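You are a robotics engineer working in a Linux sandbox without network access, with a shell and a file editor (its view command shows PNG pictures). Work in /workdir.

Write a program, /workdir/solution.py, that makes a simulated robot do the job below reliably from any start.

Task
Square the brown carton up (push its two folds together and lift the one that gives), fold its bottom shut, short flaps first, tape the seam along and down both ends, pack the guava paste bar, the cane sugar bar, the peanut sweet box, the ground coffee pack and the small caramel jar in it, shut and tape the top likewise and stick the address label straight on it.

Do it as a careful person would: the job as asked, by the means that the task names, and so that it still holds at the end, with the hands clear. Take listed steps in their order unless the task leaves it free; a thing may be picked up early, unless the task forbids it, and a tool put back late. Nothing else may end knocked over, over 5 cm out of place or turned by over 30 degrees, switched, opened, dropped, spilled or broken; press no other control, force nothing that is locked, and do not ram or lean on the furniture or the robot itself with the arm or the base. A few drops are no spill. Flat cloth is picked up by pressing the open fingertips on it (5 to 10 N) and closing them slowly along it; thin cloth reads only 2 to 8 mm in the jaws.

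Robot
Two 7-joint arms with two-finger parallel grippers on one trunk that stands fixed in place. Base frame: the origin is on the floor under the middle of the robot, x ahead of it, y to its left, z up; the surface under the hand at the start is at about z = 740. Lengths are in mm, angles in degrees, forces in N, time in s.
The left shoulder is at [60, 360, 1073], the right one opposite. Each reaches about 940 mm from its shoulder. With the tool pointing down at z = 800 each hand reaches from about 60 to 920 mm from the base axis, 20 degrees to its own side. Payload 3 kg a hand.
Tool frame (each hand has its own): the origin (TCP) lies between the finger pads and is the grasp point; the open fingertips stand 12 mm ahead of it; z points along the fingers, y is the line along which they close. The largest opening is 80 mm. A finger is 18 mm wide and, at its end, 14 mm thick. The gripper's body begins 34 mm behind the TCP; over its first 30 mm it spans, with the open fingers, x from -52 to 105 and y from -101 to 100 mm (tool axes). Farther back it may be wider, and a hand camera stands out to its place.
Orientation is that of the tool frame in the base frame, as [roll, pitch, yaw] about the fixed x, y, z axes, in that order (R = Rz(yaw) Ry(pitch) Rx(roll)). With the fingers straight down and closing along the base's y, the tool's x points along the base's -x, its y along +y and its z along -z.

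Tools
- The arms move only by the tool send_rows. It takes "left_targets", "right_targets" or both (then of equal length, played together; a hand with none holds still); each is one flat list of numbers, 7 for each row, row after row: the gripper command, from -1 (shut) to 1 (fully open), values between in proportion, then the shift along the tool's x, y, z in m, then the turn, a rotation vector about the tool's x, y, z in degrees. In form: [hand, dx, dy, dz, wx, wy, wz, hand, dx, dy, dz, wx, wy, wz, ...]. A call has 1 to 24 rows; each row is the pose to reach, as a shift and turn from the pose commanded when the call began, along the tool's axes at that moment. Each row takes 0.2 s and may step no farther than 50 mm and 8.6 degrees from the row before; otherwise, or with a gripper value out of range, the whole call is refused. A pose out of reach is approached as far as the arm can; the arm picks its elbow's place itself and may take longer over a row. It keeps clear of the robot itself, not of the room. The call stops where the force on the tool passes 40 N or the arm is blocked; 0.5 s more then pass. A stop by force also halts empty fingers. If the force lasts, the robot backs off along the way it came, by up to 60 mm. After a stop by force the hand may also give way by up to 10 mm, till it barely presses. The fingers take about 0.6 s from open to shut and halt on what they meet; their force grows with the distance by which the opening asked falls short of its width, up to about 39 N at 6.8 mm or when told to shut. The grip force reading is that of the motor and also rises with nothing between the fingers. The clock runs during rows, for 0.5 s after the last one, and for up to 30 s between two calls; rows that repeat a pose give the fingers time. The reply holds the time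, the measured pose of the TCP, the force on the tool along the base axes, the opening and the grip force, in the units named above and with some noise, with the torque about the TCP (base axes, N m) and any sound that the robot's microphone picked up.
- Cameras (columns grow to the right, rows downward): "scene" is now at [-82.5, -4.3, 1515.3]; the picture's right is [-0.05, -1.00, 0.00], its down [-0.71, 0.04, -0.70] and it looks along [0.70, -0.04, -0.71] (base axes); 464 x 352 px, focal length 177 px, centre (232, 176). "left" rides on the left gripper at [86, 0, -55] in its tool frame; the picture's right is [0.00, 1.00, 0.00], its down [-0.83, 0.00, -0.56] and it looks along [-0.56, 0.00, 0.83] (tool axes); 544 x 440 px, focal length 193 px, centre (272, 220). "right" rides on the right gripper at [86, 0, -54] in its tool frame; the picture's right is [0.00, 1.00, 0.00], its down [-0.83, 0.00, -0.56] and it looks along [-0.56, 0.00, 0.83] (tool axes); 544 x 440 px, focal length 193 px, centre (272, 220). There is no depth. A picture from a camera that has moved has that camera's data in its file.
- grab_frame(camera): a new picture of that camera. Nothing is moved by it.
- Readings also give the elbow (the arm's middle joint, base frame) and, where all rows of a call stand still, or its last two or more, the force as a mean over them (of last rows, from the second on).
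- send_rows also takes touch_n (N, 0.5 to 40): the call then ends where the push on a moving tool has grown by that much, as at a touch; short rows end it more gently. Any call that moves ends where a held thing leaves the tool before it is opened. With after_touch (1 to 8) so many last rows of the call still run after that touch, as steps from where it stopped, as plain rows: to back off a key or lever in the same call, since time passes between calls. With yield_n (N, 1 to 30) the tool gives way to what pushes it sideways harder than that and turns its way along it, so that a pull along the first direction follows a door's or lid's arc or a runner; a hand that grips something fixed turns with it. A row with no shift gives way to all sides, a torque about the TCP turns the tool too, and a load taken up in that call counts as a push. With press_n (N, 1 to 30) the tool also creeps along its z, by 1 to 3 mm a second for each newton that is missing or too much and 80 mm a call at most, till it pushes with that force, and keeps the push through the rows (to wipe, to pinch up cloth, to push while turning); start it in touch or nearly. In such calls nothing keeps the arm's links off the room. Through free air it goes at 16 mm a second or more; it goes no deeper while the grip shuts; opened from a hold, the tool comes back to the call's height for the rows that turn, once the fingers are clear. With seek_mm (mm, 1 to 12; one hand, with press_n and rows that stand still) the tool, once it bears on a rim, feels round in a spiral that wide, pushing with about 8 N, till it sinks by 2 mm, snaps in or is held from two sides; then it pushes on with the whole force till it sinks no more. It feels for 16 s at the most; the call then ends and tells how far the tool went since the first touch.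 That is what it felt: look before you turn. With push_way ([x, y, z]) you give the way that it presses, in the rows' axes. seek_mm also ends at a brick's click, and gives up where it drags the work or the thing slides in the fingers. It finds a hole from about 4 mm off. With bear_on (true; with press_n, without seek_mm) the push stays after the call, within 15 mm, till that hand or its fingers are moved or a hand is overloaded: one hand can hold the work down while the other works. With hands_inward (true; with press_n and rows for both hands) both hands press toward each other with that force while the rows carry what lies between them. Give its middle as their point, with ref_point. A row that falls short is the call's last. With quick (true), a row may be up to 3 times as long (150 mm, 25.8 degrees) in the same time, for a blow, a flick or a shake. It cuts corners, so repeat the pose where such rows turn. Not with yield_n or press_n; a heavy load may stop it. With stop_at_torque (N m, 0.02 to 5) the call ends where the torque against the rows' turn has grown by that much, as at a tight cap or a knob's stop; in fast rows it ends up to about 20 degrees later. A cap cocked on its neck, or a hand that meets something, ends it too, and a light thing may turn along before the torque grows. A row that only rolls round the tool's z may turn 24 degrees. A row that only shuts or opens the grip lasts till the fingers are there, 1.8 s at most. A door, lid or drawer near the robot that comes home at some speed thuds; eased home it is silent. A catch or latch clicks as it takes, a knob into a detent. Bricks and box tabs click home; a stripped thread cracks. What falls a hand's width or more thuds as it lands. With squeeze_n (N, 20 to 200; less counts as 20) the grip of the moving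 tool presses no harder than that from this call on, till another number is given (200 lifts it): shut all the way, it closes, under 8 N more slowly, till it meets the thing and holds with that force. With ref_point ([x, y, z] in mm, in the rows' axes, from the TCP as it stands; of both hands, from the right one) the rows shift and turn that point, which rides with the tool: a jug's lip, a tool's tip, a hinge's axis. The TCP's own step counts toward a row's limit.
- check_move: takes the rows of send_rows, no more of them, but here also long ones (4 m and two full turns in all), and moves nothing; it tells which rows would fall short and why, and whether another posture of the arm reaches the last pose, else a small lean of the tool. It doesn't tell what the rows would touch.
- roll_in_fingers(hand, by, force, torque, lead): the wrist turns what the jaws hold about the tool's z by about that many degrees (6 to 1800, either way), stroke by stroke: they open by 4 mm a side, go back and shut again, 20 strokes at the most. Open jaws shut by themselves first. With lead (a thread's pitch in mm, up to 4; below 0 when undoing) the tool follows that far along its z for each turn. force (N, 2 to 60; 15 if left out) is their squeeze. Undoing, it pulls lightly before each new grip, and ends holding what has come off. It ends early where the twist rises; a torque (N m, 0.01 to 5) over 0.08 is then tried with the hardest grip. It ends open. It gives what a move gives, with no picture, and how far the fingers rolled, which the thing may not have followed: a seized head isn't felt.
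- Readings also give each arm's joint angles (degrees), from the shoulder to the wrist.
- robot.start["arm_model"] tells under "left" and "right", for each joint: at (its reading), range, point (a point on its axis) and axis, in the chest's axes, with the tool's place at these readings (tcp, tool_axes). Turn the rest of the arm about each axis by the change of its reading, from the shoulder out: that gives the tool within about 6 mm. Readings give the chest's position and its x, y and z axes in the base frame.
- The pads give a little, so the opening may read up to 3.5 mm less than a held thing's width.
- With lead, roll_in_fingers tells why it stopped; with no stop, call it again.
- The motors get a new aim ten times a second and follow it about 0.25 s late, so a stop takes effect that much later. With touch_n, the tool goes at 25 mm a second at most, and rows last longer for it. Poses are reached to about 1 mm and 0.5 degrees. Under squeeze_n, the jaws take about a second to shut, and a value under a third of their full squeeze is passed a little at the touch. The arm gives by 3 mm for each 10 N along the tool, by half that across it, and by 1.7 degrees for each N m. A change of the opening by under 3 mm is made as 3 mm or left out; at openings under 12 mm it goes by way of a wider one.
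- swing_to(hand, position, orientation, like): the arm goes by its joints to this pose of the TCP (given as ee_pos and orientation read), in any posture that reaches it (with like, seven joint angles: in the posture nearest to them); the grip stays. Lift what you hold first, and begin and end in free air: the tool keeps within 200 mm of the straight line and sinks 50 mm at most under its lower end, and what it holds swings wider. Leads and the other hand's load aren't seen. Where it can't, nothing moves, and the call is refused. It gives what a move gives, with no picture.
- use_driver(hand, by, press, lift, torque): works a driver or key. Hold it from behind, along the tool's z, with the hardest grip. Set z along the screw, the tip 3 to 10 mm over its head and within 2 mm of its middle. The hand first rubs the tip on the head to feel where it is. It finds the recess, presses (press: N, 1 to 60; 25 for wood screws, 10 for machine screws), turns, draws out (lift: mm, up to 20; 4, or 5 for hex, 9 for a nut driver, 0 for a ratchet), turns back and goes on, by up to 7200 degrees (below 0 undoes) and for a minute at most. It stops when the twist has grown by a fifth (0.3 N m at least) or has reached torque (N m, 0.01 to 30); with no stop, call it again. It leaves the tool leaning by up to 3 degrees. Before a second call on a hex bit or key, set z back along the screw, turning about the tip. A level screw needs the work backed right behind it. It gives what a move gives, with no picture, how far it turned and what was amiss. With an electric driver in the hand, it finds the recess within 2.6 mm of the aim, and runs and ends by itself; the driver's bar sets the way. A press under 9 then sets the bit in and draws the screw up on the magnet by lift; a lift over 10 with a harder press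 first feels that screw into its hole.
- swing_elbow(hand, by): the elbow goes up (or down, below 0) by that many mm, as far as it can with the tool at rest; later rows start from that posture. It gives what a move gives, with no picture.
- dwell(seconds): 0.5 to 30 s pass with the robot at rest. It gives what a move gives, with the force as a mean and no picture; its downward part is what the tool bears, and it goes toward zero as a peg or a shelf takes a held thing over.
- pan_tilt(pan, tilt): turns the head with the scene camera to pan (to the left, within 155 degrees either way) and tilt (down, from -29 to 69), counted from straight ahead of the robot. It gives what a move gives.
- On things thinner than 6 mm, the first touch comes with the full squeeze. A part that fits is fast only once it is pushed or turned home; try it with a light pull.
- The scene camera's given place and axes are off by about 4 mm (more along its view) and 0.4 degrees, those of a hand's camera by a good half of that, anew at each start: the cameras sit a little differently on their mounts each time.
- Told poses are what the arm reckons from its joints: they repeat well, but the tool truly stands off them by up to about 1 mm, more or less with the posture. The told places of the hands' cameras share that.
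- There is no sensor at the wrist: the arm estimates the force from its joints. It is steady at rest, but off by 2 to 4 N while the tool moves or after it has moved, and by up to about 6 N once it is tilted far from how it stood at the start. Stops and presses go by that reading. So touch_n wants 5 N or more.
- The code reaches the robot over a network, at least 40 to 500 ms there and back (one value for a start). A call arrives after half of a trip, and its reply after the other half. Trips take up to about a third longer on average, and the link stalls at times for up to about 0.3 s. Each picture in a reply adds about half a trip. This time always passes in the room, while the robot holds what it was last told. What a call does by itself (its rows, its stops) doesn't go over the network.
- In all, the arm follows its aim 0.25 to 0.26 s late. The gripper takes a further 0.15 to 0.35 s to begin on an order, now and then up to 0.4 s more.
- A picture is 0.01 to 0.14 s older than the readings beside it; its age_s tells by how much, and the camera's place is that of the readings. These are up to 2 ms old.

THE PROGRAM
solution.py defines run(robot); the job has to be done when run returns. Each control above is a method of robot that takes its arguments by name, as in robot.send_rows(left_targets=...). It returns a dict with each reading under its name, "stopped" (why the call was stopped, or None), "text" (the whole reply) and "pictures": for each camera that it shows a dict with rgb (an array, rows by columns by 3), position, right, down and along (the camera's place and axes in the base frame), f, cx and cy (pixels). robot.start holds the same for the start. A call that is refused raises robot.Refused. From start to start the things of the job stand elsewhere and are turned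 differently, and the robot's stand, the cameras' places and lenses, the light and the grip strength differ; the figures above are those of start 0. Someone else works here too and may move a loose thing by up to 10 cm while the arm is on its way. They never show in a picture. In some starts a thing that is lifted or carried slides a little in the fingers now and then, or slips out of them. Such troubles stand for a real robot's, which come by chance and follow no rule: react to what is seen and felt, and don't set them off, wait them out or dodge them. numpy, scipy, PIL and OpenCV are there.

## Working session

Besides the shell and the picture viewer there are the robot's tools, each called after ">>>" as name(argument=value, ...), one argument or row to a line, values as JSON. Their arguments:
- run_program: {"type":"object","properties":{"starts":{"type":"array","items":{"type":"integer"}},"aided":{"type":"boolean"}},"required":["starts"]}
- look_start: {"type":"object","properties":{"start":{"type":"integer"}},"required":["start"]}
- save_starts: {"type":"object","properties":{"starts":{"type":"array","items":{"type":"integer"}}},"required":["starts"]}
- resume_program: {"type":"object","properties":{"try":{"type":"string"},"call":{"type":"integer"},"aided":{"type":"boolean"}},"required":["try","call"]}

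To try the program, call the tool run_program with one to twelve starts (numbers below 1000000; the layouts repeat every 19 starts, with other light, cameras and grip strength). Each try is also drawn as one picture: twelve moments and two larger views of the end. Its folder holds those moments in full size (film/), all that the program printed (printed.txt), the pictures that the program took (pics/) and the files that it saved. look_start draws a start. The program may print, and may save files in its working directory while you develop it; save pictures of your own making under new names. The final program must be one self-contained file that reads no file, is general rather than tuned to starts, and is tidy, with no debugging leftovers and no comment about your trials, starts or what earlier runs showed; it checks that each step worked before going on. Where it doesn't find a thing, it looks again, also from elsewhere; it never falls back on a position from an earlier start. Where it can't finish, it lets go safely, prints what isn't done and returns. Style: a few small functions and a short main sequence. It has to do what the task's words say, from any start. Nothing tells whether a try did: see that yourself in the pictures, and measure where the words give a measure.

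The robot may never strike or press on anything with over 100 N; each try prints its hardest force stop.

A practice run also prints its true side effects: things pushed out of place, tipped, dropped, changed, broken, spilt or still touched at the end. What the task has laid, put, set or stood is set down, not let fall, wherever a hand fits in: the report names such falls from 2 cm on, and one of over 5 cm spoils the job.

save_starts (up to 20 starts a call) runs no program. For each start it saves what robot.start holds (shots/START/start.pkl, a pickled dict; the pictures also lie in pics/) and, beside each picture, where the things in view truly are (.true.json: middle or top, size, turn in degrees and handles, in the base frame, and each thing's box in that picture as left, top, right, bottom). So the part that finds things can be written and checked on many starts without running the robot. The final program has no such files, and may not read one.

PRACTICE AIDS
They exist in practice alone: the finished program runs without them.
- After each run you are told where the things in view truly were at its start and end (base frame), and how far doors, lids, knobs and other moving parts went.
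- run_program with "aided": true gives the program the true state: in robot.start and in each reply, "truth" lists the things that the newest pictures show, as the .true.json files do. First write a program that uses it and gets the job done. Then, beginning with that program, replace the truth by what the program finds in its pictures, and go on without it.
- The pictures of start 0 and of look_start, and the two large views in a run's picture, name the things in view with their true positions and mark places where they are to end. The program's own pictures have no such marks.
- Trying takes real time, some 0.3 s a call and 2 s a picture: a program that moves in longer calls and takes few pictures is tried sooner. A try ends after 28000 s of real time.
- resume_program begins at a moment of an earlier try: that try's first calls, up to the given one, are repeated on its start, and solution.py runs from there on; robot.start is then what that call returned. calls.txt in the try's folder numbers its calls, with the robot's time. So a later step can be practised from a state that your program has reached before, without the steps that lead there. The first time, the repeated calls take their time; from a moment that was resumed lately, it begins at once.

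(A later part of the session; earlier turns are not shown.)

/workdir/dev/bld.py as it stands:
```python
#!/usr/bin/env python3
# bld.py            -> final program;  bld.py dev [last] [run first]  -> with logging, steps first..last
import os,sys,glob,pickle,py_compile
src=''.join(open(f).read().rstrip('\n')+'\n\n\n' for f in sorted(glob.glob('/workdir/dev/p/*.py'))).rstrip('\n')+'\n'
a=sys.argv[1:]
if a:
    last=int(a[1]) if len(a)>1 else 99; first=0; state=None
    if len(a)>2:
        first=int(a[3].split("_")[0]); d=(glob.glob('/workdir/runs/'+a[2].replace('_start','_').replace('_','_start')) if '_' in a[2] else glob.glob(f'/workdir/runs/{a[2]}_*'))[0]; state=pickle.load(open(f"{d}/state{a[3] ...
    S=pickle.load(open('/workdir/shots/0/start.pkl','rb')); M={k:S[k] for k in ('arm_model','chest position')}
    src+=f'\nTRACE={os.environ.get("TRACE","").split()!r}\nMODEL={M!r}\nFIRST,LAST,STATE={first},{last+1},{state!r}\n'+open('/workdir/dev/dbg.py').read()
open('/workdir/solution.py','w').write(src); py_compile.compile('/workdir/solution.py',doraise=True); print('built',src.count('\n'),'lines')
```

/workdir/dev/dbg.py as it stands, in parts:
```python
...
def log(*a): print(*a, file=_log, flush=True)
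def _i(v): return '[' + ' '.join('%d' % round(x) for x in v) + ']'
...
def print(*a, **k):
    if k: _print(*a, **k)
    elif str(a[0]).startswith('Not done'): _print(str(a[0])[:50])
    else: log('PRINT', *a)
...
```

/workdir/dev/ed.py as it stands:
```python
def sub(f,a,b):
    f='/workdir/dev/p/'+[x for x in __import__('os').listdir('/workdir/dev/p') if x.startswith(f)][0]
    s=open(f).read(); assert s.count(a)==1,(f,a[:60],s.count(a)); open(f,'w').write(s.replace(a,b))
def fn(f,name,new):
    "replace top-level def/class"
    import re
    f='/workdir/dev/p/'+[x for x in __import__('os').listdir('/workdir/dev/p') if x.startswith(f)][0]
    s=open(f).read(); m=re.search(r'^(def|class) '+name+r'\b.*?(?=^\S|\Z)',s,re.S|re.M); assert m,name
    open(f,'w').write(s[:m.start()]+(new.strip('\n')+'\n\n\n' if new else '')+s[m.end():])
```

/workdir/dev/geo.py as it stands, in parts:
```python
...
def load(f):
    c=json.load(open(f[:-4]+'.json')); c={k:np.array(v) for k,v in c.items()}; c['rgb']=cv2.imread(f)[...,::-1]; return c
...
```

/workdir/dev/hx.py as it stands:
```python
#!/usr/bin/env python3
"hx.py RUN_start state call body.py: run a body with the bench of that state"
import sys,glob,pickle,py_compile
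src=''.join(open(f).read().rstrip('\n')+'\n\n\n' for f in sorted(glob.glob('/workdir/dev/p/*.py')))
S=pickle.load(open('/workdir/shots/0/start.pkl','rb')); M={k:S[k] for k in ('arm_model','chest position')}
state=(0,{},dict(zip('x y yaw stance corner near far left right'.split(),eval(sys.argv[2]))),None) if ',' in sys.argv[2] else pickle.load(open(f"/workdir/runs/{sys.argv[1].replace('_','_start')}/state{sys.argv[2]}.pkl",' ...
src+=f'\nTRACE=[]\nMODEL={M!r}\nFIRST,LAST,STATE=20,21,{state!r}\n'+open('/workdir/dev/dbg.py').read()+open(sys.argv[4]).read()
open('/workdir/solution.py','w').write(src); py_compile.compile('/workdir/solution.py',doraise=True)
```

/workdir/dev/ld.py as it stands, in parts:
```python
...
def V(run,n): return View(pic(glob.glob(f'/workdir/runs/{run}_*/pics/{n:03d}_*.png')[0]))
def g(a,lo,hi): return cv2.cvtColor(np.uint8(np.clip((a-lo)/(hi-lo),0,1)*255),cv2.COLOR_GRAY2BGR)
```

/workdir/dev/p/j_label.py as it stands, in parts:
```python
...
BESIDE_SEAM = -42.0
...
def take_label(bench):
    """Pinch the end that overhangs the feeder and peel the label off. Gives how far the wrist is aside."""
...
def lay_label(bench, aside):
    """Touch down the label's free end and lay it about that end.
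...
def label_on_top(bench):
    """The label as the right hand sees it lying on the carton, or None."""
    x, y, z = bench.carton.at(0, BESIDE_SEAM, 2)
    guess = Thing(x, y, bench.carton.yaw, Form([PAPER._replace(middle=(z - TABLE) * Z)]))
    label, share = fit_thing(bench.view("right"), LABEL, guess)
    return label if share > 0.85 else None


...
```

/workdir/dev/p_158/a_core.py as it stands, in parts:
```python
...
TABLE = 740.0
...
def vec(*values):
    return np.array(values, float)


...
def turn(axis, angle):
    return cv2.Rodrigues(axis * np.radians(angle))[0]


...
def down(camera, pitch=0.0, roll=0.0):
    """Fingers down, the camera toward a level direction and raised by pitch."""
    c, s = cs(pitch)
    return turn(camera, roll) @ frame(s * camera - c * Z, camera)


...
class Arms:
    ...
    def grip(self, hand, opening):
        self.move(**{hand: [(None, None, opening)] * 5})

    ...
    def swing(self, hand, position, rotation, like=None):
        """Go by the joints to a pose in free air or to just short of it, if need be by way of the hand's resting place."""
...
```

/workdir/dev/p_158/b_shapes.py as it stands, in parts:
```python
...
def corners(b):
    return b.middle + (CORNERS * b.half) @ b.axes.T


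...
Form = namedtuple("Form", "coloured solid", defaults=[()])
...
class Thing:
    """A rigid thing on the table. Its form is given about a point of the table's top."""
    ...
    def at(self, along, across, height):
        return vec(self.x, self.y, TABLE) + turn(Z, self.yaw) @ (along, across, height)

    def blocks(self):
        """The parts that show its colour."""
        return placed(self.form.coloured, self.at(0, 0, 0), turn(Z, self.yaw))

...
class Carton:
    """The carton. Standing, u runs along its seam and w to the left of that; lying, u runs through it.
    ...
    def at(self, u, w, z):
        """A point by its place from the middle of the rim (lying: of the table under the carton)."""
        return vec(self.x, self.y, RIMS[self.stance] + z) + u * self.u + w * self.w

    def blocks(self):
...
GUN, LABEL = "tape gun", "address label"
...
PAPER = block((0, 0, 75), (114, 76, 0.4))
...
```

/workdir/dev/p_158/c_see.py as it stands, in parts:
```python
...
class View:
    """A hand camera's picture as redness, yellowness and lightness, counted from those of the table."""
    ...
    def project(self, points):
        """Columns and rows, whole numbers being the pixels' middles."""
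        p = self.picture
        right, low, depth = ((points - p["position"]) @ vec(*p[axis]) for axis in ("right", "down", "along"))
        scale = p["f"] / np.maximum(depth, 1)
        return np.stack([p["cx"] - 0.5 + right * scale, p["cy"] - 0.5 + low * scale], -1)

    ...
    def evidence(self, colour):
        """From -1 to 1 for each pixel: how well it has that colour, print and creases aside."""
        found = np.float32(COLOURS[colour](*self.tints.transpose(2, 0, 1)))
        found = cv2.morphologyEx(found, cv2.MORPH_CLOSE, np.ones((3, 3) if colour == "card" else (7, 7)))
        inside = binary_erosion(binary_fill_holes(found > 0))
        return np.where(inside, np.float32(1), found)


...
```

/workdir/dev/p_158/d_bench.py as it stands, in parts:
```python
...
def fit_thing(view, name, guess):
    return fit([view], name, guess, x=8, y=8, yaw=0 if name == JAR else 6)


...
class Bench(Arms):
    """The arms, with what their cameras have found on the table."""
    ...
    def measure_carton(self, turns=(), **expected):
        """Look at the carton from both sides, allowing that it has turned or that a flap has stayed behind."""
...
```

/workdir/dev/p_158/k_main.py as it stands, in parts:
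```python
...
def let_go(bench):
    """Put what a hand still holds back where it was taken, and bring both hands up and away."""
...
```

>>> resume_program(
  try="149_start165",
  call=418,
  aided=true,
)

```text
start 165: the program ran to its end; ended at 903 s after 38 calls; force stops 0; side effects: none; picture: runs/164_start165/film.png
truly, at the start (base frame, mm): guava paste bar middle [599.0, 365.0, 756.0], turned -108.0 degrees; brown carton inside top [665.0, 125.0, 828.0], turned -90.0 degrees; cane sugar bar middle [688.0, 309.0, 754.0], turned -69.0 degrees; peanut sweet box middle [890.0, 330.0, 757.0], turned -9.0 degrees; ground coffee pack middle [736.0, 512.0, 759.0], turned 178.0 degrees; small caramel jar middle [615.0, 477.0, 770.0], turned -46.0 degrees; address label middle [695.0, -435.0, 815.0], turned -90.0 degrees; brown carton back bottom flap middle [616.0, -45.0, 752.0], turned to 0.0 degrees (shut 90.0, open 0.0); brown carton back wall middle [710.0, -45.0, 752.0], turned to 178.0 degrees (shut 90.0, open 0.0); brown carton front bottom flap middle [616.0, 125.0, 742.0], turned to 0.0 degrees (shut 90.0, open 0.0); red tape gun middle [724.0, -266.0, 769.0], turned 2.0 degrees; brown carton back top flap middle [804.0, -45.0, 752.0], turned to 0.0 degrees (shut 90.0, open 0.0); brown carton left bottom flap middle [620.0, 160.0, 749.0], turned to 0.0 degrees (shut 90.0, open 0.0); brown carton left wall middle [710.0, 160.0, 749.0], turned to 2.0 degrees (shut 90.0, open 0.0); brown carton front top flap middle [804.0, 125.0, 742.0], turned to 0.0 degrees (shut 90.0, open 0.0); brown carton left top flap middle [800.0, 160.0, 749.0], turned to 0.0 degrees (shut 90.0, open 0.0)
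truly, at the end (base frame, mm): brown carton middle [571.0, -62.0, 792.0], turned 138.0 degrees; address label middle [600.0, -26.0, 845.0], turned -132.0 degrees; brown carton back top flap middle [658.0, 36.0, 843.0], turned to 90.1 degrees (shut 90.0, open 0.0); brown carton back wall middle [687.0, 68.0, 792.0], turned to 90.3 degrees (shut 90.0, open 0.0); brown carton front top flap middle [600.0, -29.0, 843.0], turned to 90.1 degrees (shut 90.0, open 0.0); brown carton right top flap middle [570.0, 56.0, 839.0], turned to 89.9 degrees (shut 90.0, open 0.0); brown carton left top flap middle [687.0, -49.0, 839.0], turned to 89.9 degrees (shut 90.0, open 0.0); brown carton left wall middle [720.0, -78.0, 792.0], turned to 89.7 degrees (shut 90.0, open 0.0); brown carton right wall middle [538.0, 85.0, 792.0], turned to 89.7 degrees (shut 90.0, open 0.0); red tape gun middle [685.0, -244.0, 769.0], turned 2.0 degrees; leaflet middle [1069.0, 50.0, 873.0], turned -90.0 degrees
truly, parts that move: brown carton back bottom flap turns from 90 (shut) to 0 (open) degrees: 0 at the start, 0 to 90 on the way, 90 at the end; brown carton back wall turns from 90 (shut) to 0 (open) degrees: 178 at the start, 90.3 to 178 on the way, 90.3 at the end; brown carton front bottom flap turns from 90 (shut) to 0 (open) degrees: 0 at the start, 0 to 0 on the way, 0 at the end; brown carton back top flap turns from 90 (shut) to 0 (open) degrees: 0 at the start, 0 to 90.3 on the way, 90.1 at the end; brown carton left bottom flap turns from 90 (shut) to 0 (open) degrees: 0 at the start, 0 to 0 on the way, 0 at the end; brown carton left wall turns from 90 (shut) to 0 (open) degrees: 2 at the start, 2 to 89.7 on the way, 89.7 at the end; brown carton front top flap turns from 90 (shut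) to 0 (open) degrees: 0 at the start, 0 to 90.2 on the way, 90.1 at the end; brown carton left top flap turns from 90 (shut) to 0 (open) degrees: 0 at the start, 0 to 90 on the way, 89.9 at the end
```

```bash
cd /workdir/dev; grep -h 'LABEL\|on top' /workdir/runs/164_start165/log.txt; cp /workdir/runs/164_start165/watch.png /tmp/a.png
```

```text
   LABEL [28 -37 59] 2.4399999999999977 64 tcp [0 -42 109] F [0 0 -2]
   LABEL [6 -38 23] 1.4399999999999977 14 tcp [-43 -42 43] F [1 0 -2]
   LABEL [11 -39 22] 0.4399999999999977 4 tcp [-34 -42 42] F [1 1 -2]
   LABEL [15 -41 21] 0.4399999999999977 0 tcp [-21 -42 42] F [1 -4 -1]
   LABEL [15 -41 21] 0.4399999999999977 0 tcp [-11 -42 38] F [0 -2 -2]
   LABEL [15 -41 21] 0.4399999999999977 0 tcp [-4 -42 30] F [-1 0 -1]
   LABEL [15 -41 21] 0.4399999999999977 0 tcp [2 -42 25] F [-1 -1 -1]
   LABEL [15 -41 21] 0.4399999999999977 0 tcp [4 -42 22] F [0 -2 0]
   LABEL [14 -41 21] 0.4399999999999977 0 tcp [1 -42 20] F [2 2 7]
   LABEL [5 -41 15] 0.4399999999999977 0 tcp [-7 -41 19] F [2 -4 2]
   LABEL [-1 -41 2] 0.4399999999999977 0 tcp [-30 -42 144] F [0 0 -3]
on top True
```

View /tmp/a.png

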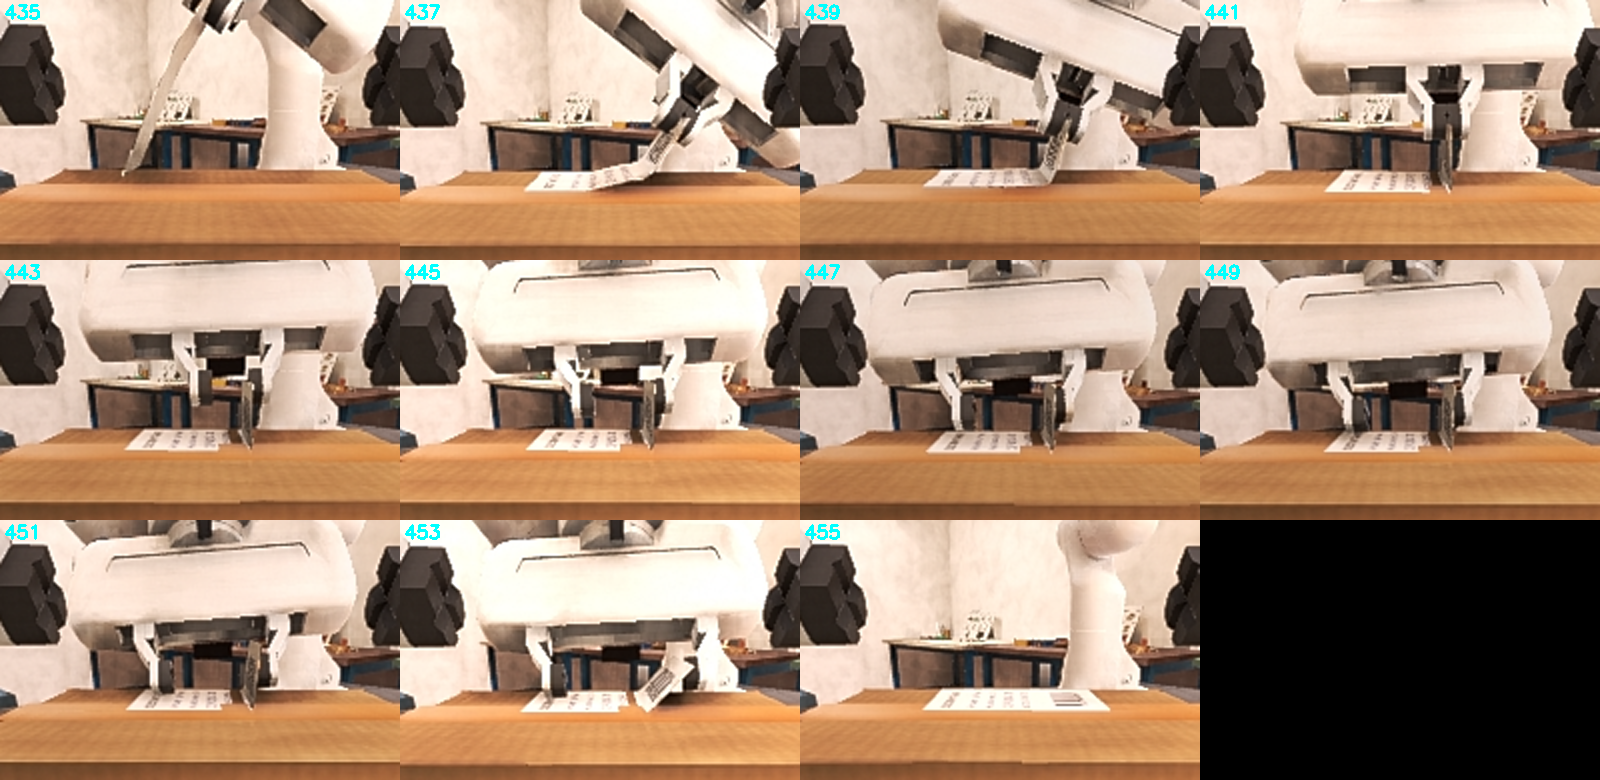

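```bash
cd /workdir/dev; cat > /tmp/e.py <<'E'
from ed import sub
sub('j_','''    """Touch down the label's free end and lay it about that end.

    The hand then comes upright and holds it down with its free finger while the finger that it sticks to opens.
''','''    """Lay the label from its free end on, until the pinched end stands upright and its bend squares it to the hand.

    The free finger then holds it down while the finger that it sticks to opens.
''')
E
PYTHONPATH=. python3 /tmp/e.py; cat > x6.py <<'E'

def run(robot):
    bench=Bench(robot); c=bench.carton
    aside=take_label(bench); lay_label(bench,aside+18)
    t=_truth.get('address label'); print(label_on_top(bench)); t=_truth.get('address label'); log('LABEL',_i(turn(Z,-c.yaw)@(vec(*t['centre'])-c.at(0,0,0))),t['yaw']+90-c.yaw)
    let_go(bench); bench.measure_carton(turns=(-25, 25, -50, 50))
E
./hx.py 149_165 "628.25,3.375,-42.44,'upright',90,90,90,90,90" 418 x6.py
```

```text
{'x': 628.25, 'y': 3.375, 'yaw': -42.44, 'stance': 'upright', 'corner': 90, 'near': 90, 'far': 90, 'left': 90, 'right': 90}
```

>>> resume_program(
  try="149_start165",
  call=418,
  aided=true,
)

```text
start 165: the program ran to its end; ended at 922 s after 36 calls; force stops 0; side effects: none; picture: runs/165_start165/film.png
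truly, at the start (base frame, mm): guava paste bar middle [599.0, 365.0, 756.0], turned -108.0 degrees; brown carton inside top [665.0, 125.0, 828.0], turned -90.0 degrees; cane sugar bar middle [688.0, 309.0, 754.0], turned -69.0 degrees; peanut sweet box middle [890.0, 330.0, 757.0], turned -9.0 degrees; ground coffee pack middle [736.0, 512.0, 759.0], turned 178.0 degrees; small caramel jar middle [615.0, 477.0, 770.0], turned -46.0 degrees; address label middle [695.0, -435.0, 815.0], turned -90.0 degrees; brown carton back bottom flap middle [616.0, -45.0, 752.0], turned to 0.0 degrees (shut 90.0, open 0.0); brown carton back wall middle [710.0, -45.0, 752.0], turned to 178.0 degrees (shut 90.0, open 0.0); brown carton front bottom flap middle [616.0, 125.0, 742.0], turned to 0.0 degrees (shut 90.0, open 0.0); red tape gun middle [724.0, -266.0, 769.0], turned 2.0 degrees; brown carton back top flap middle [804.0, -45.0, 752.0], turned to 0.0 degrees (shut 90.0, open 0.0); brown carton left bottom flap middle [620.0, 160.0, 749.0], turned to 0.0 degrees (shut 90.0, open 0.0); brown carton left wall middle [710.0, 160.0, 749.0], turned to 2.0 degrees (shut 90.0, open 0.0); brown carton front top flap middle [804.0, 125.0, 742.0], turned to 0.0 degrees (shut 90.0, open 0.0); brown carton left top flap middle [800.0, 160.0, 749.0], turned to 0.0 degrees (shut 90.0, open 0.0)
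truly, at the end (base frame, mm): brown carton middle [571.0, -61.0, 792.0], turned 138.0 degrees; address label middle [615.0, -37.0, 845.0], turned -132.0 degrees; brown carton right top flap middle [570.0, 56.0, 839.0], turned to 89.9 degrees (shut 90.0, open 0.0); brown carton front top flap middle [600.0, -29.0, 843.0], turned to 90.2 degrees (shut 90.0, open 0.0); brown carton back top flap middle [657.0, 36.0, 843.0], turned to 90.2 degrees (shut 90.0, open 0.0); brown carton left top flap middle [687.0, -49.0, 839.0], turned to 89.9 degrees (shut 90.0, open 0.0); brown carton right wall middle [538.0, 85.0, 792.0], turned to 89.7 degrees (shut 90.0, open 0.0); brown carton back wall middle [686.0, 69.0, 792.0], turned to 90.3 degrees (shut 90.0, open 0.0); red tape gun middle [685.0, -244.0, 769.0], turned 2.0 degrees; brown carton left wall middle [719.0, -78.0, 792.0], turned to 89.7 degrees (shut 90.0, open 0.0)
truly, parts that move: brown carton back bottom flap turns from 90 (shut) to 0 (open) degrees: 0 at the start, 0 to 0 on the way, 0 at the end; brown carton back wall turns from 90 (shut) to 0 (open) degrees: 178 at the start, 90.3 to 178 on the way, 90.3 at the end; brown carton front bottom flap turns from 90 (shut) to 0 (open) degrees: 0 at the start, 0 to 0 on the way, 0 at the end; brown carton back top flap turns from 90 (shut) to 0 (open) degrees: 0 at the start, 0 to 90.3 on the way, 90.2 at the end; brown carton left bottom flap turns from 90 (shut) to 0 (open) degrees: 0 at the start, 0 to 0 on the way, 0 at the end; brown carton left wall turns from 90 (shut) to 0 (open) degrees: 2 at the start, 2 to 89.7 on the way, 89.7 at the end; brown carton front top flap turns from 90 (shut) to 0 (open) degrees: 0 at the start, 0 to 90.2 on the way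, 90.2 at the end; brown carton left top flap turns from 90 (shut) to 0 (open) degrees: 0 at the start, 0 to 90 on the way, 89.9 at the end
```

```bash
cd /workdir/dev; grep -v '^  [0-9]' /workdir/runs/165_start165/log.txt | cut -c1-200; grep 'lay_label' /workdir/runs/165_start165/log.txt | cut -c1-120
```

```text
FIT 421 address  0.99 695 -433 0 | err 0.0 1.8 0.0 tilt 0
FIT 424 address  1.00 698 -436 0 | err 2.5 -0.8 0.0 tilt 0
FELT room addres 254
FIT 440 address  0.81 604 -28 -41 | err -11.1 9.4 0.9 tilt 0
PRINT None
LABEL [17 -39 2] 0.4399999999999977
FIT 453 card 0.99 upright 629 2 -42.8 c92 flaps [90 80 106 79]
  433 t877 lay_label r[600 -27 952] F[0 1 -2] w0.3
  434 t881 lay_label r[567 1 888] F[0 1 1] w0.3
  435 t884 lay_label r[585 -14 885] F[-1 1 4] w0.3
  436 t887 lay_label r[603 -31 864] F[-1 0 -2] w55.7
  437 t889 lay_label>press r[604 -31 861] F[1 -2 8] w55.7
  438 t891 lay_label r[594 -23 861] F[0 -1 8] w79.7
  439 t895 lay_label r[575 -5 986] F[0 -1 -2] w79.7
```

```bash
cd /workdir/dev; ls /workdir/runs/165_start165/pics/*.png | xargs -n1 basename | tr '\n' ' '; cat ld.py; cat > t70.py <<'E'
from ld import *
import sys
f=sys.argv[1]; j=json.load(open(f[:-4]+'.json')); print({k:v for k,v in j.items() if k!='truth'})
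im=cv2.imread(f); v=View({**j,'rgb':im[...,::-1]} if 'cx' in j else None)
ev=v.evidence(LABEL)
cv2.imwrite('/tmp/a.png',np.hstack([im[:ev.shape[0]],cv2.cvtColor(np.uint8(127+127*ev),cv2.COLOR_GRAY2BGR),cv2.cvtColor(np.uint8(np.clip(127+127*v.tints[...,2],0,255)),cv2.COLOR_GRAY2BGR)]))
E
```

```text
474_right.png 477_right.png 480_right.png 497_right.png 510_left.png 511_right.png import sys,json,glob,time
for f in sorted(glob.glob('/workdir/dev/p/*.py')): exec(open(f).read())
np.set_printoptions(precision=2,suppress=True,linewidth=200)
def pic(f):
    c=json.load(open(f[:-4]+'.json')); c={k:np.array(v) for k,v in c.items()}; c['rgb']=cv2.imread(f)[...,::-1]; return c
def V(run,n): return View(pic(glob.glob(f'/workdir/runs/{run}_*/pics/{n:03d}_*.png')[0]))
def g(a,lo,hi): return cv2.cvtColor(np.uint8(np.clip((a-lo)/(hi-lo),0,1)*255),cv2.COLOR_GRAY2BGR)
```

```bash
cd /workdir/dev; cat > t70.py <<'E'
from ld import *
v=V('165',497); im=v.picture['rgb'][...,::-1]; ev=v.evidence(LABEL)
c=Carton(628.25,3.375,-42.44,'upright'); x,y,z=c.at(0,BESIDE_SEAM,2)
guess = Thing(x, y, c.yaw, Form([PAPER._replace(middle=(z - TABLE) * Z)]))
label, share = fit_thing(v, LABEL, guess); print(label.x,label.y,share)
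im=im.copy(); cv2.polylines(im,[cv2.convexHull(np.int32(v.project(corners(label.blocks()[0]))))],True,(0,255,0))
cv2.imwrite('/tmp/a.png',np.hstack([im[:ev.shape[0]],g(ev,-1,1),g(v.tints[...,2],-1,1)]))
E
python3 t70.py
```

```text
603.9076539833427 -27.620345171042565 0.8080230054078681
```

View /tmp/a.png

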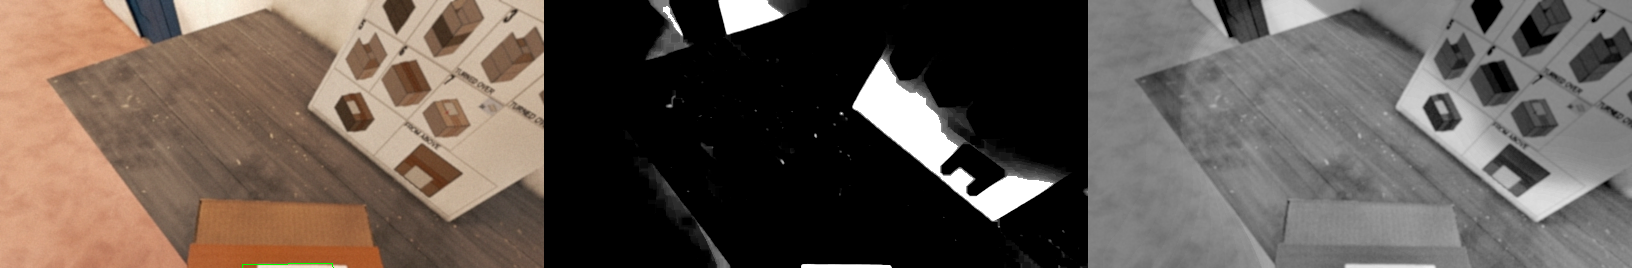

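```bash
cd /workdir/dev; cat > /tmp/e.py <<'E'
from ed import sub
sub('j_','''def label_on_top(bench):
    """The label as the right hand sees it lying on the carton, or None."""
''','''def over_label(bench):
    bench.swing("right", bench.carton.at(48, BESIDE_SEAM, 150), down(-bench.carton.u))


def label_on_top(bench):
    """The label as the right hand sees it lying on the carton, or None."""
    over_label(bench)
''')
sub('j_','''        if label_on_top(bench):
            return
        bench.grip("right", 0)  # its glue keeps it on the lower finger
''','''        bench.grip("right", 0)  # its glue may have kept it on the lower finger
        if label_on_top(bench):
            return
''')
sub('j_','''    R = down(-carton.u)
    bench.swing("right", carton.at(48, BESIDE_SEAM, 140), R)
''','''    over_label(bench)
''')
sub('j_','''(carton.at(u, BESIDE_SEAM, 24), R, opening)''','''(carton.at(u, BESIDE_SEAM, 24), down(-carton.u), opening)''')
E
PYTHONPATH=. python3 /tmp/e.py; sed -n 28,95p p/j_label.py; ./bld.py dev
```

```text
def lay_label(bench, aside):
    """Lay the label from its free end on, until the pinched end stands upright and its bend squares it to the hand.

    The free finger then holds it down while the finger that it sticks to opens.
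    """
    carton = bench.carton

    def held(u, z, slope=55, opening=0):
        R = along_label(carton.u, slope, aside)
        return carton.at(u, BESIDE_SEAM, z) + opening / 2 * R[:, 1], R, opening

    bench.swing("right", vec(640, -300, 1080), down(-Y))
    bench.swing("right", *held(0, 200)[:2], [-5, 17, 38, 120, -100, 22, -120])
    bench.move(right=held(0, 109), step=10)
    bench.move(right=[held(2, 99), held(-26, 79), held(-41, 55), held(-43, 43)], step=5)
    bench.move(right=[held(-33, 41, 72), held(-21, 42, 92)], step=3, swivel=3)
    bench.move(right=[held(*place) for place in np.linspace((-21, 42, 92, 14), (-24, 24, 94, 56), 10)])
    bench.press("right", 8, -Z, rows=7)
    p, R, _ = bench.aim["right"]
    bench.move(right=[(p - back * carton.u, R, 56 + 2 * back) for back in (2, 4, 6, 8, 10, 12, 12, 12)])
    bench.move(right=held(-72, 140, 85, 80), step=10)


def over_label(bench):
    bench.swing("right", bench.carton.at(48, BESIDE_SEAM, 150), down(-bench.carton.u))


def label_on_top(bench):
    """The label as the right hand sees it lying on the carton, or None."""
    over_label(bench)
    x, y, z = bench.carton.at(0, BESIDE_SEAM, 2)
    guess = Thing(x, y, bench.carton.yaw, Form([PAPER._replace(middle=(z - TABLE) * Z)]))
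    label, share = fit_thing(bench.view("right"), LABEL, guess)
    return label if share > 0.85 else None


def place_label(bench):
    aside = take_label(bench)
    for _ in range(3):
        lay_label(bench, aside)
        bench.grip("right", 0)  # its glue may have kept it on the lower finger
        if label_on_top(bench):
            return
    raise Failed("the label is not on the carton")


def press_label_on(bench):
    """Dab it all over, since rubbing would drag the carton along."""
    carton = bench.carton
    over_label(bench)
    for opening, first in ((10, 47), (44, -47)):
        for u in np.linspace(first, -first, 6):
            bench.move(right=[(carton.at(u, BESIDE_SEAM, 24), down(-carton.u), opening)] * 2)
            bench.press("right", 8, -Z, rows=7)
            bench.shift("right", 12 * Z)
    bench.shift("right", 120 * Z)
    label = label_on_top(bench)
    require(label and abs(label.yaw - carton.yaw) < 6, "the label does not lie straight on the carton")


built 1762 lines
```

```bash
cd /workdir/dev; ./bld.py; rm -rf p_166; cp -r p p_166
```

```text
built 1655 lines
```

>>> run_program(
  starts=[180,181,182,183,184,185,186,188,192,193,194,195],
)

```text
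start 180: the program ran to its end; ended at 1151 s after 530 calls; force stops 0; side effects: none; picture: runs/166_start180/film.png
truly, at the start (base frame, mm): brown carton middle [710.0, 125.0, 742.0], turned -90.0 degrees; guava paste bar middle [670.0, 318.0, 756.0], turned 95.0 degrees; brown carton inside top [665.0, 125.0, 828.0], turned -90.0 degrees; cane sugar bar middle [769.0, 333.0, 754.0], turned 143.0 degrees; peanut sweet box middle [866.0, 470.0, 757.0], turned 98.0 degrees; ground coffee pack middle [739.0, 458.0, 759.0], turned 68.0 degrees; small caramel jar middle [567.0, 366.0, 770.0], turned 1.0 degrees; address label middle [695.0, -435.0, 815.0], turned -90.0 degrees; brown carton back bottom flap middle [616.0, -45.0, 752.0], turned to 0.0 degrees (shut 90.0, open 0.0); brown carton back wall middle [710.0, -45.0, 752.0], turned to 178.0 degrees (shut 90.0, open 0.0); brown carton front bottom flap middle [616.0, 125.0, 742.0], turned to 0.0 degrees (shut 90.0, open 0.0); brown carton left bottom flap middle [620.0, 160.0, 749.0], turned to 0.0 degrees (shut 90.0, open 0.0); brown carton back top flap middle [804.0, -45.0, 752.0], turned to 0.0 degrees (shut 90.0, open 0.0); brown carton left wall middle [710.0, 160.0, 749.0], turned to 2.0 degrees (shut 90.0, open 0.0); red tape gun middle [724.0, -266.0, 769.0], turned 2.0 degrees
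truly, at the end (base frame, mm): brown carton middle [570.0, -78.0, 792.0], turned 141.0 degrees; address label middle [595.0, -42.0, 845.0], turned -131.0 degrees; label feeder middle [721.0, -435.0, 777.0], turned -90.0 degrees; red tape gun middle [723.0, -269.0, 769.0], turned 2.0 degrees; brown carton left top flap middle [686.0, -60.0, 839.0], turned to 89.8 degrees (shut 90.0, open 0.0); brown carton front top flap middle [598.0, -44.0, 843.0], turned to 90.1 degrees (shut 90.0, open 0.0); brown carton right top flap middle [564.0, 39.0, 839.0], turned to 89.8 degrees (shut 90.0, open 0.0); brown carton back top flap middle [652.0, 24.0, 843.0], turned to 90.0 degrees (shut 90.0, open 0.0); brown carton left wall middle [719.0, -87.0, 792.0], turned to 89.7 degrees (shut 90.0, open 0.0); brown carton right wall middle [531.0, 67.0, 792.0], turned to 89.7 degrees (shut 90.0, open 0.0); brown carton back wall middle [680.0, 57.0, 792.0], turned to 90.3 degrees (shut 90.0, open 0.0)
truly, parts that move: brown carton back bottom flap turns from 90 (shut) to 0 (open) degrees: 0 at the start, -91.3 to 90.3 on the way, 90 at the end; brown carton back wall turns from 90 (shut) to 0 (open) degrees: 178 at the start, 45 to 178 on the way, 90.3 at the end; brown carton front bottom flap turns from 90 (shut) to 0 (open) degrees: 0 at the start, -108.6 to 90.3 on the way, 90 at the end; brown carton left bottom flap turns from 90 (shut) to 0 (open) degrees: 0 at the start, 0 to 126.9 on the way, 89.7 at the end; brown carton back top flap turns from 90 (shut) to 0 (open) degrees: 0 at the start, -109.2 to 90.3 on the way, 90 at the end; brown carton left wall turns from 90 (shut) to 0 (open) degrees: 2 at the start, 2 to 135 on the way, 89.7 at the end; brown carton left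 top flap turns from 90 (shut) to 0 (open) degrees: 0 at the start, -99.6 to 125 on the way, 89.8 at the end; brown carton right bottom flap turns from 90 (shut) to 0 (open) degrees: -0 at the start, -0 to 125.8 on the way, 89.7 at the end

start 181: the program ran to its end; ended at 1047 s after 536 calls; force stops 0; side effects: none; picture: runs/166_start181/film.png
truly, at the start (base frame, mm): brown carton middle [710.0, 25.0, 742.0], turned -90.0 degrees; guava paste bar middle [806.0, 346.0, 756.0], turned -155.0 degrees; brown carton inside top [665.0, 25.0, 828.0], turned -90.0 degrees; cane sugar bar middle [671.0, 233.0, 754.0], turned 81.0 degrees; peanut sweet box middle [859.0, 243.0, 757.0], turned 49.0 degrees; ground coffee pack middle [708.0, 439.0, 759.0], turned -9.0 degrees; small caramel jar middle [587.0, 319.0, 770.0], turned 78.0 degrees; address label middle [695.0, -535.0, 815.0], turned -90.0 degrees; brown carton back bottom flap middle [616.0, -145.0, 752.0], turned to 0.0 degrees (shut 90.0, open 0.0); brown carton back wall middle [710.0, -145.0, 752.0], turned to 178.0 degrees (shut 90.0, open 0.0); brown carton front bottom flap middle [616.0, 25.0, 742.0], turned to 0.0 degrees (shut 90.0, open 0.0); brown carton left bottom flap middle [620.0, 60.0, 749.0], turned to 0.0 degrees (shut 90.0, open 0.0); brown carton left wall middle [710.0, 60.0, 749.0], turned to 2.0 degrees (shut 90.0, open 0.0); brown carton back top flap middle [804.0, -145.0, 752.0], turned to 0.0 degrees (shut 90.0, open 0.0); brown carton front top flap middle [804.0, 25.0, 742.0], turned to 0.0 degrees (shut 90.0, open 0.0); brown carton left top flap middle [800.0, 60.0, 749.0], turned to 0.0 degrees (shut 90.0, open 0.0)
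truly, at the end (base frame, mm): brown carton middle [571.0, -89.0, 792.0], turned 138.0 degrees; address label middle [624.0, -77.0, 845.0], turned -133.0 degrees; red tape gun middle [724.0, -365.0, 769.0], turned 1.0 degrees; brown carton left top flap middle [685.0, -77.0, 839.0], turned to 89.9 degrees (shut 90.0, open 0.0); brown carton front top flap middle [600.0, -57.0, 843.0], turned to 90.1 degrees (shut 90.0, open 0.0); brown carton left wall middle [718.0, -105.0, 792.0], turned to 88.5 degrees (shut 90.0, open 0.0); label feeder middle [721.0, -535.0, 777.0], turned -90.0 degrees; brown carton right top flap middle [570.0, 30.0, 839.0], turned to 89.9 degrees (shut 90.0, open 0.0); brown carton back top flap middle [656.0, 10.0, 843.0], turned to 90.1 degrees (shut 90.0, open 0.0); brown carton right wall middle [538.0, 59.0, 792.0], turned to 88.5 degrees (shut 90.0, open 0.0); brown carton back wall middle [685.0, 42.0, 792.0], turned to 91.5 degrees (shut 90.0, open 0.0)
truly, parts that move: brown carton back bottom flap turns from 90 (shut) to 0 (open) degrees: 0 at the start, -89.2 to 90.3 on the way, 90 at the end; brown carton back wall turns from 90 (shut) to 0 (open) degrees: 178 at the start, 45 to 178 on the way, 91.5 at the end; brown carton front bottom flap turns from 90 (shut) to 0 (open) degrees: 0 at the start, -109.5 to 90.3 on the way, 90 at the end; brown carton left bottom flap turns from 90 (shut) to 0 (open) degrees: 0 at the start, 0 to 123.6 on the way, 89.7 at the end; brown carton left wall turns from 90 (shut) to 0 (open) degrees: 2 at the start, 2 to 135 on the way, 88.5 at the end; brown carton back top flap turns from 90 (shut) to 0 (open) degrees: 0 at the start, -109.4 to 90.3 on the way, 90.1 at the end; brown carton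 front top flap turns from 90 (shut) to 0 (open) degrees: 0 at the start, -90 to 90.3 on the way, 90.1 at the end; brown carton left top flap turns from 90 (shut) to 0 (open) degrees: 0 at the start, -99.1 to 124.4 on the way, 89.9 at the end
Trouble at 'pack the guava paste bar': the fingers have missed

start 182: the program ran to its end; ended at 1209 s after 619 calls; force stops 2, the hardest at 40 N; side effects: none; picture: runs/166_start182/film.png
truly, at the start (base frame, mm): guava paste bar middle [605.0, 365.0, 756.0], turned 52.0 degrees; brown carton inside top [699.0, 56.0, 828.0], turned -93.0 degrees; cane sugar bar middle [720.0, 366.0, 754.0], turned -170.0 degrees; peanut sweet box middle [710.0, 478.0, 757.0], turned 5.0 degrees; ground coffee pack middle [904.0, 438.0, 759.0], turned -96.0 degrees; small caramel jar middle [844.0, 301.0, 770.0], turned 30.0 degrees; address label middle [737.0, -493.0, 815.0], turned -110.0 degrees; brown carton back bottom flap middle [640.0, -111.0, 752.0], turned to 0.0 degrees (shut 90.0, open 0.0); brown carton right bottom flap middle [642.0, -146.0, 745.0], turned to -0.0 degrees (shut 90.0, open 0.0); brown carton front bottom flap middle [650.0, 59.0, 742.0], turned to 0.0 degrees (shut 90.0, open 0.0); brown carton left bottom flap middle [656.0, 93.0, 749.0], turned to 0.0 degrees (shut 90.0, open 0.0); brown carton back wall middle [734.0, -117.0, 752.0], turned to 178.0 degrees (shut 90.0, open 0.0); brown carton left wall middle [746.0, 88.0, 749.0], turned to 2.0 degrees (shut 90.0, open 0.0); brown carton back top flap middle [828.0, -122.0, 752.0], turned to 0.0 degrees (shut 90.0, open 0.0); red tape gun middle [743.0, -320.0, 769.0], turned -1.0 degrees
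truly, at the end (base frame, mm): brown carton middle [574.0, -94.0, 792.0], turned 138.0 degrees; address label middle [602.0, -62.0, 845.0], turned -133.0 degrees; red tape gun middle [737.0, -321.0, 769.0], turned -12.0 degrees; brown carton left top flap middle [689.0, -82.0, 839.0], turned to 89.9 degrees (shut 90.0, open 0.0); brown carton front top flap middle [603.0, -62.0, 843.0], turned to 90.1 degrees (shut 90.0, open 0.0); brown carton left wall middle [721.0, -111.0, 792.0], turned to 88.6 degrees (shut 90.0, open 0.0); label feeder middle [762.0, -502.0, 777.0], turned -110.0 degrees; brown carton right top flap middle [574.0, 25.0, 839.0], turned to 89.9 degrees (shut 90.0, open 0.0); brown carton back top flap middle [659.0, 5.0, 843.0], turned to 90.0 degrees (shut 90.0, open 0.0); brown carton right wall middle [541.0, 54.0, 792.0], turned to 88.6 degrees (shut 90.0, open 0.0); brown carton back wall middle [688.0, 37.0, 792.0], turned to 91.4 degrees (shut 90.0, open 0.0)
truly, parts that move: brown carton back bottom flap turns from 90 (shut) to 0 (open) degrees: 0 at the start, -90.5 to 90.3 on the way, 90 at the end; brown carton right bottom flap turns from 90 (shut) to 0 (open) degrees: -0 at the start, -0.1 to 122.6 on the way, 89.7 at the end; brown carton front bottom flap turns from 90 (shut) to 0 (open) degrees: 0 at the start, -108 to 90.3 on the way, 90 at the end; brown carton left bottom flap turns from 90 (shut) to 0 (open) degrees: 0 at the start, 0 to 124.2 on the way, 89.7 at the end; brown carton back wall turns from 90 (shut) to 0 (open) degrees: 178 at the start, 45 to 178 on the way, 91.4 at the end; brown carton left wall turns from 90 (shut) to 0 (open) degrees: 2 at the start, 2 to 135 on the way, 88.6 at the end; brown carton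 back top flap turns from 90 (shut) to 0 (open) degrees: 0 at the start, -109.2 to 90.3 on the way, 90 at the end; brown carton left top flap turns from 90 (shut) to 0 (open) degrees: 0 at the start, -102.2 to 127.6 on the way, 89.9 at the end
Trouble at 'square the carton up': stopped in row 6 (right hand): the force on the tool passed its limit at 40 N (the readings are from after the stop); the commanded pose is now the measured one
Trouble at 'square the carton up': stopped in row 3 (left hand): the force on the tool passed its limit at 40 N (the readings are from after the stop); the commanded pose is now the measured one
Trouble at 'pack the cane sugar bar': it slipped out of the fingers
Trouble at 'pack the ground coffee pack': something is in the way of the fingers
Trouble at 'pack the ground coffee pack': something is in the way of the fingers

start 183: the program ran to its end; ended at 1211 s after 580 calls; force stops 1, the hardest at 40 N; side effects: none; picture: runs/166_start183/film.png
truly, at the start (base frame, mm): brown carton middle [664.0, 110.0, 742.0], turned -76.0 degrees; guava paste bar middle [606.0, 307.0, 756.0], turned -79.0 degrees; brown carton inside top [621.0, 99.0, 828.0], turned -76.0 degrees; cane sugar bar middle [773.0, 333.0, 754.0], turned -78.0 degrees; peanut sweet box middle [928.0, 256.0, 757.0], turned -74.0 degrees; ground coffee pack middle [875.0, 444.0, 759.0], turned 156.0 degrees; small caramel jar middle [601.0, 459.0, 770.0], turned -116.0 degrees; address label middle [737.0, -512.0, 815.0], turned -61.0 degrees; brown carton back bottom flap middle [615.0, -78.0, 752.0], turned to 0.0 degrees (shut 90.0, open 0.0); brown carton front bottom flap middle [573.0, 87.0, 742.0], turned to 0.0 degrees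 (shut 90.0, open 0.0); brown carton left bottom flap middle [568.0, 122.0, 749.0], turned to 0.0 degrees (shut 90.0, open 0.0); brown carton back wall middle [706.0, -55.0, 752.0], turned to 178.0 degrees (shut 90.0, open 0.0); brown carton left wall middle [655.0, 144.0, 749.0], turned to 2.0 degrees (shut 90.0, open 0.0); brown carton back top flap middle [797.0, -32.0, 752.0], turned to 0.0 degrees (shut 90.0, open 0.0)
truly, at the end (base frame, mm): brown carton middle [575.0, -92.0, 792.0], turned 136.0 degrees; address label middle [624.0, -73.0, 845.0], turned -136.0 degrees; brown carton left top flap middle [690.0, -84.0, 839.0], turned to 89.9 degrees (shut 90.0, open 0.0); red tape gun middle [761.0, -325.0, 769.0], turned 4.0 degrees; brown carton front top flap middle [605.0, -61.0, 843.0], turned to 90.1 degrees (shut 90.0, open 0.0); brown carton left wall middle [722.0, -113.0, 792.0], turned to 89.1 degrees (shut 90.0, open 0.0); label feeder middle [760.0, -500.0, 777.0], turned -61.0 degrees; brown carton right top flap middle [578.0, 26.0, 839.0], turned to 89.9 degrees (shut 90.0, open 0.0); brown carton back top flap middle [664.0, 3.0, 843.0], turned to 90.0 degrees (shut 90.0, open 0.0); brown carton right wall middle [546.0, 56.0, 792.0], turned to 89.1 degrees (shut 90.0, open 0.0); brown carton back wall middle [694.0, 35.0, 792.0], turned to 90.9 degrees (shut 90.0, open 0.0)
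truly, parts that move: brown carton back bottom flap turns from 90 (shut) to 0 (open) degrees: 0 at the start, -89.3 to 90.3 on the way, 90 at the end; brown carton front bottom flap turns from 90 (shut) to 0 (open) degrees: 0 at the start, -109.1 to 90.3 on the way, 90 at the end; brown carton left bottom flap turns from 90 (shut) to 0 (open) degrees: 0 at the start, 0 to 126.1 on the way, 89.7 at the end; brown carton back wall turns from 90 (shut) to 0 (open) degrees: 178 at the start, 45 to 178 on the way, 90.9 at the end; brown carton left wall turns from 90 (shut) to 0 (open) degrees: 2 at the start, 2 to 135 on the way, 89.1 at the end; brown carton back top flap turns from 90 (shut) to 0 (open) degrees: 0 at the start, -110.1 to 90.3 on the way, 90 at the end; brown carton left top flap turns from 90 (shut) to 0 (open) degrees: 0 at the start, -100.2 to 124.4 on the way, 89.9 at the end; brown carton front top flap turns from 90 (shut) to 0 (open) degrees: 0 at the start, -89.9 to 90.3 on the way, 90.1 at the end
Trouble at 'square the carton up': stopped in row 7 (right hand): the force on the tool passed its limit at 40 N (the readings are from after the stop); the commanded pose is now the measured one
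Trouble at 'pack the small caramel jar': it slipped out of the fingers

start 184: the program ran to its end; ended at 1160 s after 550 calls; force stops 0; side effects: none; picture: runs/166_start184/film.png
truly, at the start (base frame, mm): brown carton middle [710.0, 125.0, 742.0], turned -90.0 degrees; guava paste bar middle [599.0, 365.0, 756.0], turned -108.0 degrees; brown carton inside top [665.0, 125.0, 828.0], turned -90.0 degrees; cane sugar bar middle [688.0, 309.0, 754.0], turned -69.0 degrees; peanut sweet box middle [890.0, 330.0, 757.0], turned -9.0 degrees; ground coffee pack middle [736.0, 512.0, 759.0], turned 178.0 degrees; small caramel jar middle [615.0, 477.0, 770.0], turned -46.0 degrees; address label middle [695.0, -435.0, 815.0], turned -90.0 degrees; brown carton back bottom flap middle [616.0, -45.0, 752.0], turned to 0.0 degrees (shut 90.0, open 0.0); brown carton back wall middle [710.0, -45.0, 752.0], turned to 178.0 degrees (shut 90.0, open 0.0); brown carton front bottom flap middle [616.0, 125.0, 742.0], turned to 0.0 degrees (shut 90.0, open 0.0); brown carton left bottom flap middle [620.0, 160.0, 749.0], turned to 0.0 degrees (shut 90.0, open 0.0); brown carton left wall middle [710.0, 160.0, 749.0], turned to 2.0 degrees (shut 90.0, open 0.0); brown carton back top flap middle [804.0, -45.0, 752.0], turned to 0.0 degrees (shut 90.0, open 0.0); red tape gun middle [724.0, -266.0, 769.0], turned 2.0 degrees; brown carton front top flap middle [804.0, 125.0, 742.0], turned to 0.0 degrees (shut 90.0, open 0.0)
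truly, at the end (base frame, mm): brown carton middle [574.0, -68.0, 792.0], turned 139.0 degrees; address label middle [616.0, -47.0, 845.0], turned -132.0 degrees; label feeder middle [721.0, -435.0, 777.0], turned -90.0 degrees; red tape gun middle [723.0, -266.0, 769.0], turned 1.0 degrees; brown carton right top flap middle [571.0, 50.0, 839.0], turned to 89.9 degrees (shut 90.0, open 0.0); brown carton left top flap middle [690.0, -53.0, 839.0], turned to 89.9 degrees (shut 90.0, open 0.0); brown carton front top flap middle [602.0, -35.0, 843.0], turned to 90.1 degrees (shut 90.0, open 0.0); brown carton back top flap middle [658.0, 32.0, 843.0], turned to 90.1 degrees (shut 90.0, open 0.0); brown carton right wall middle [538.0, 78.0, 792.0], turned to 89.5 degrees (shut 90.0, open 0.0); brown carton left wall middle [723.0, -81.0, 792.0], turned to 89.5 degrees (shut 90.0, open 0.0); brown carton back wall middle [686.0, 65.0, 792.0], turned to 90.5 degrees (shut 90.0, open 0.0)
truly, parts that move: brown carton back bottom flap turns from 90 (shut) to 0 (open) degrees: 0 at the start, -89.4 to 90.3 on the way, 90 at the end; brown carton back wall turns from 90 (shut) to 0 (open) degrees: 178 at the start, 45 to 178 on the way, 90.5 at the end; brown carton front bottom flap turns from 90 (shut) to 0 (open) degrees: 0 at the start, -107.2 to 90.3 on the way, 90 at the end; brown carton left bottom flap turns from 90 (shut) to 0 (open) degrees: 0 at the start, 0 to 124.6 on the way, 89.7 at the end; brown carton left wall turns from 90 (shut) to 0 (open) degrees: 2 at the start, 2 to 135 on the way, 89.5 at the end; brown carton back top flap turns from 90 (shut) to 0 (open) degrees: 0 at the start, -108.2 to 90.3 on the way, 90.1 at the end; brown carton front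 top flap turns from 90 (shut) to 0 (open) degrees: 0 at the start, -89.5 to 90.3 on the way, 90.1 at the end; brown carton left top flap turns from 90 (shut) to 0 (open) degrees: 0 at the start, -100.2 to 125.5 on the way, 89.9 at the end
Trouble at 'tape the top': a pose was out of reach

start 185: the program ran to its end; ended at 1116 s after 559 calls; force stops 0; side effects: none; picture: runs/166_start185/film.png
truly, at the start (base frame, mm): guava paste bar middle [571.0, 178.0, 756.0], turned -99.0 degrees; brown carton inside top [682.0, 0.0, 828.0], turned -93.0 degrees; cane sugar bar middle [662.0, 209.0, 754.0], turned -66.0 degrees; peanut sweet box middle [845.0, 184.0, 757.0], turned -68.0 degrees; ground coffee pack middle [815.0, 351.0, 759.0], turned -49.0 degrees; small caramel jar middle [576.0, 306.0, 770.0], turned -73.0 degrees; address label middle [660.0, -624.0, 815.0], turned -85.0 degrees; brown carton back bottom flap middle [622.0, -166.0, 752.0], turned to 0.0 degrees (shut 90.0, open 0.0); brown carton back wall middle [716.0, -172.0, 752.0], turned to 178.0 degrees (shut 90.0, open 0.0); red tape gun middle [741.0, -424.0, 769.0], turned 8.0 degrees; brown carton back top flap middle [810.0, -178.0, 752.0], turned to 0.0 degrees (shut 90.0, open 0.0); brown carton front bottom flap middle [633.0, 3.0, 742.0], turned to 0.0 degrees (shut 90.0, open 0.0); brown carton left bottom flap middle [639.0, 38.0, 749.0], turned to 0.0 degrees (shut 90.0, open 0.0); brown carton left wall middle [728.0, 33.0, 749.0], turned to 2.0 degrees (shut 90.0, open 0.0); brown carton front top flap middle [820.0, -8.0, 742.0], turned to 0.0 degrees (shut 90.0, open 0.0); label feeder middle [686.0, -622.0, 777.0], turned -85.0 degrees
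truly, at the end (base frame, mm): brown carton middle [563.0, -87.0, 792.0], turned 133.0 degrees; address label middle [597.0, -56.0, 845.0], turned -137.0 degrees; brown carton left top flap middle [680.0, -86.0, 839.0], turned to 89.9 degrees (shut 90.0, open 0.0); red tape gun middle [742.0, -427.0, 769.0], turned 9.0 degrees; brown carton front top flap middle [594.0, -58.0, 843.0], turned to 90.2 degrees (shut 90.0, open 0.0); brown carton left wall middle [709.0, -117.0, 792.0], turned to 89.9 degrees (shut 90.0, open 0.0); brown carton right top flap middle [573.0, 30.0, 839.0], turned to 89.9 degrees (shut 90.0, open 0.0); brown carton right wall middle [543.0, 61.0, 792.0], turned to 89.9 degrees (shut 90.0, open 0.0); brown carton back top flap middle [658.0, 2.0, 843.0], turned to 90.0 degrees (shut 90.0, open 0.0); brown carton back wall middle [690.0, 31.0, 792.0], turned to 90.1 degrees (shut 90.0, open 0.0); label feeder middle [686.0, -622.0, 777.0], turned -85.0 degrees
truly, parts that move: brown carton back bottom flap turns from 90 (shut) to 0 (open) degrees: 0 at the start, -89.7 to 90.3 on the way, 90 at the end; brown carton back wall turns from 90 (shut) to 0 (open) degrees: 178 at the start, 45 to 178 on the way, 90.1 at the end; brown carton back top flap turns from 90 (shut) to 0 (open) degrees: 0 at the start, -108.6 to 90.3 on the way, 90 at the end; brown carton front bottom flap turns from 90 (shut) to 0 (open) degrees: 0 at the start, -108.6 to 90.3 on the way, 90 at the end; brown carton left bottom flap turns from 90 (shut) to 0 (open) degrees: 0 at the start, 0 to 128.1 on the way, 89.7 at the end; brown carton left wall turns from 90 (shut) to 0 (open) degrees: 2 at the start, 2 to 135 on the way, 89.9 at the end; brown carton front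 top flap turns from 90 (shut) to 0 (open) degrees: 0 at the start, -90 to 90.3 on the way, 90.2 at the end; brown carton left top flap turns from 90 (shut) to 0 (open) degrees: 0 at the start, -100.2 to 126.4 on the way, 89.9 at the end
Trouble at 'make room': something is in the way of the fingers

start 186: the program ran to its end; ended at 1087 s after 521 calls; force stops 0; side effects: none; picture: runs/166_start186/film.png
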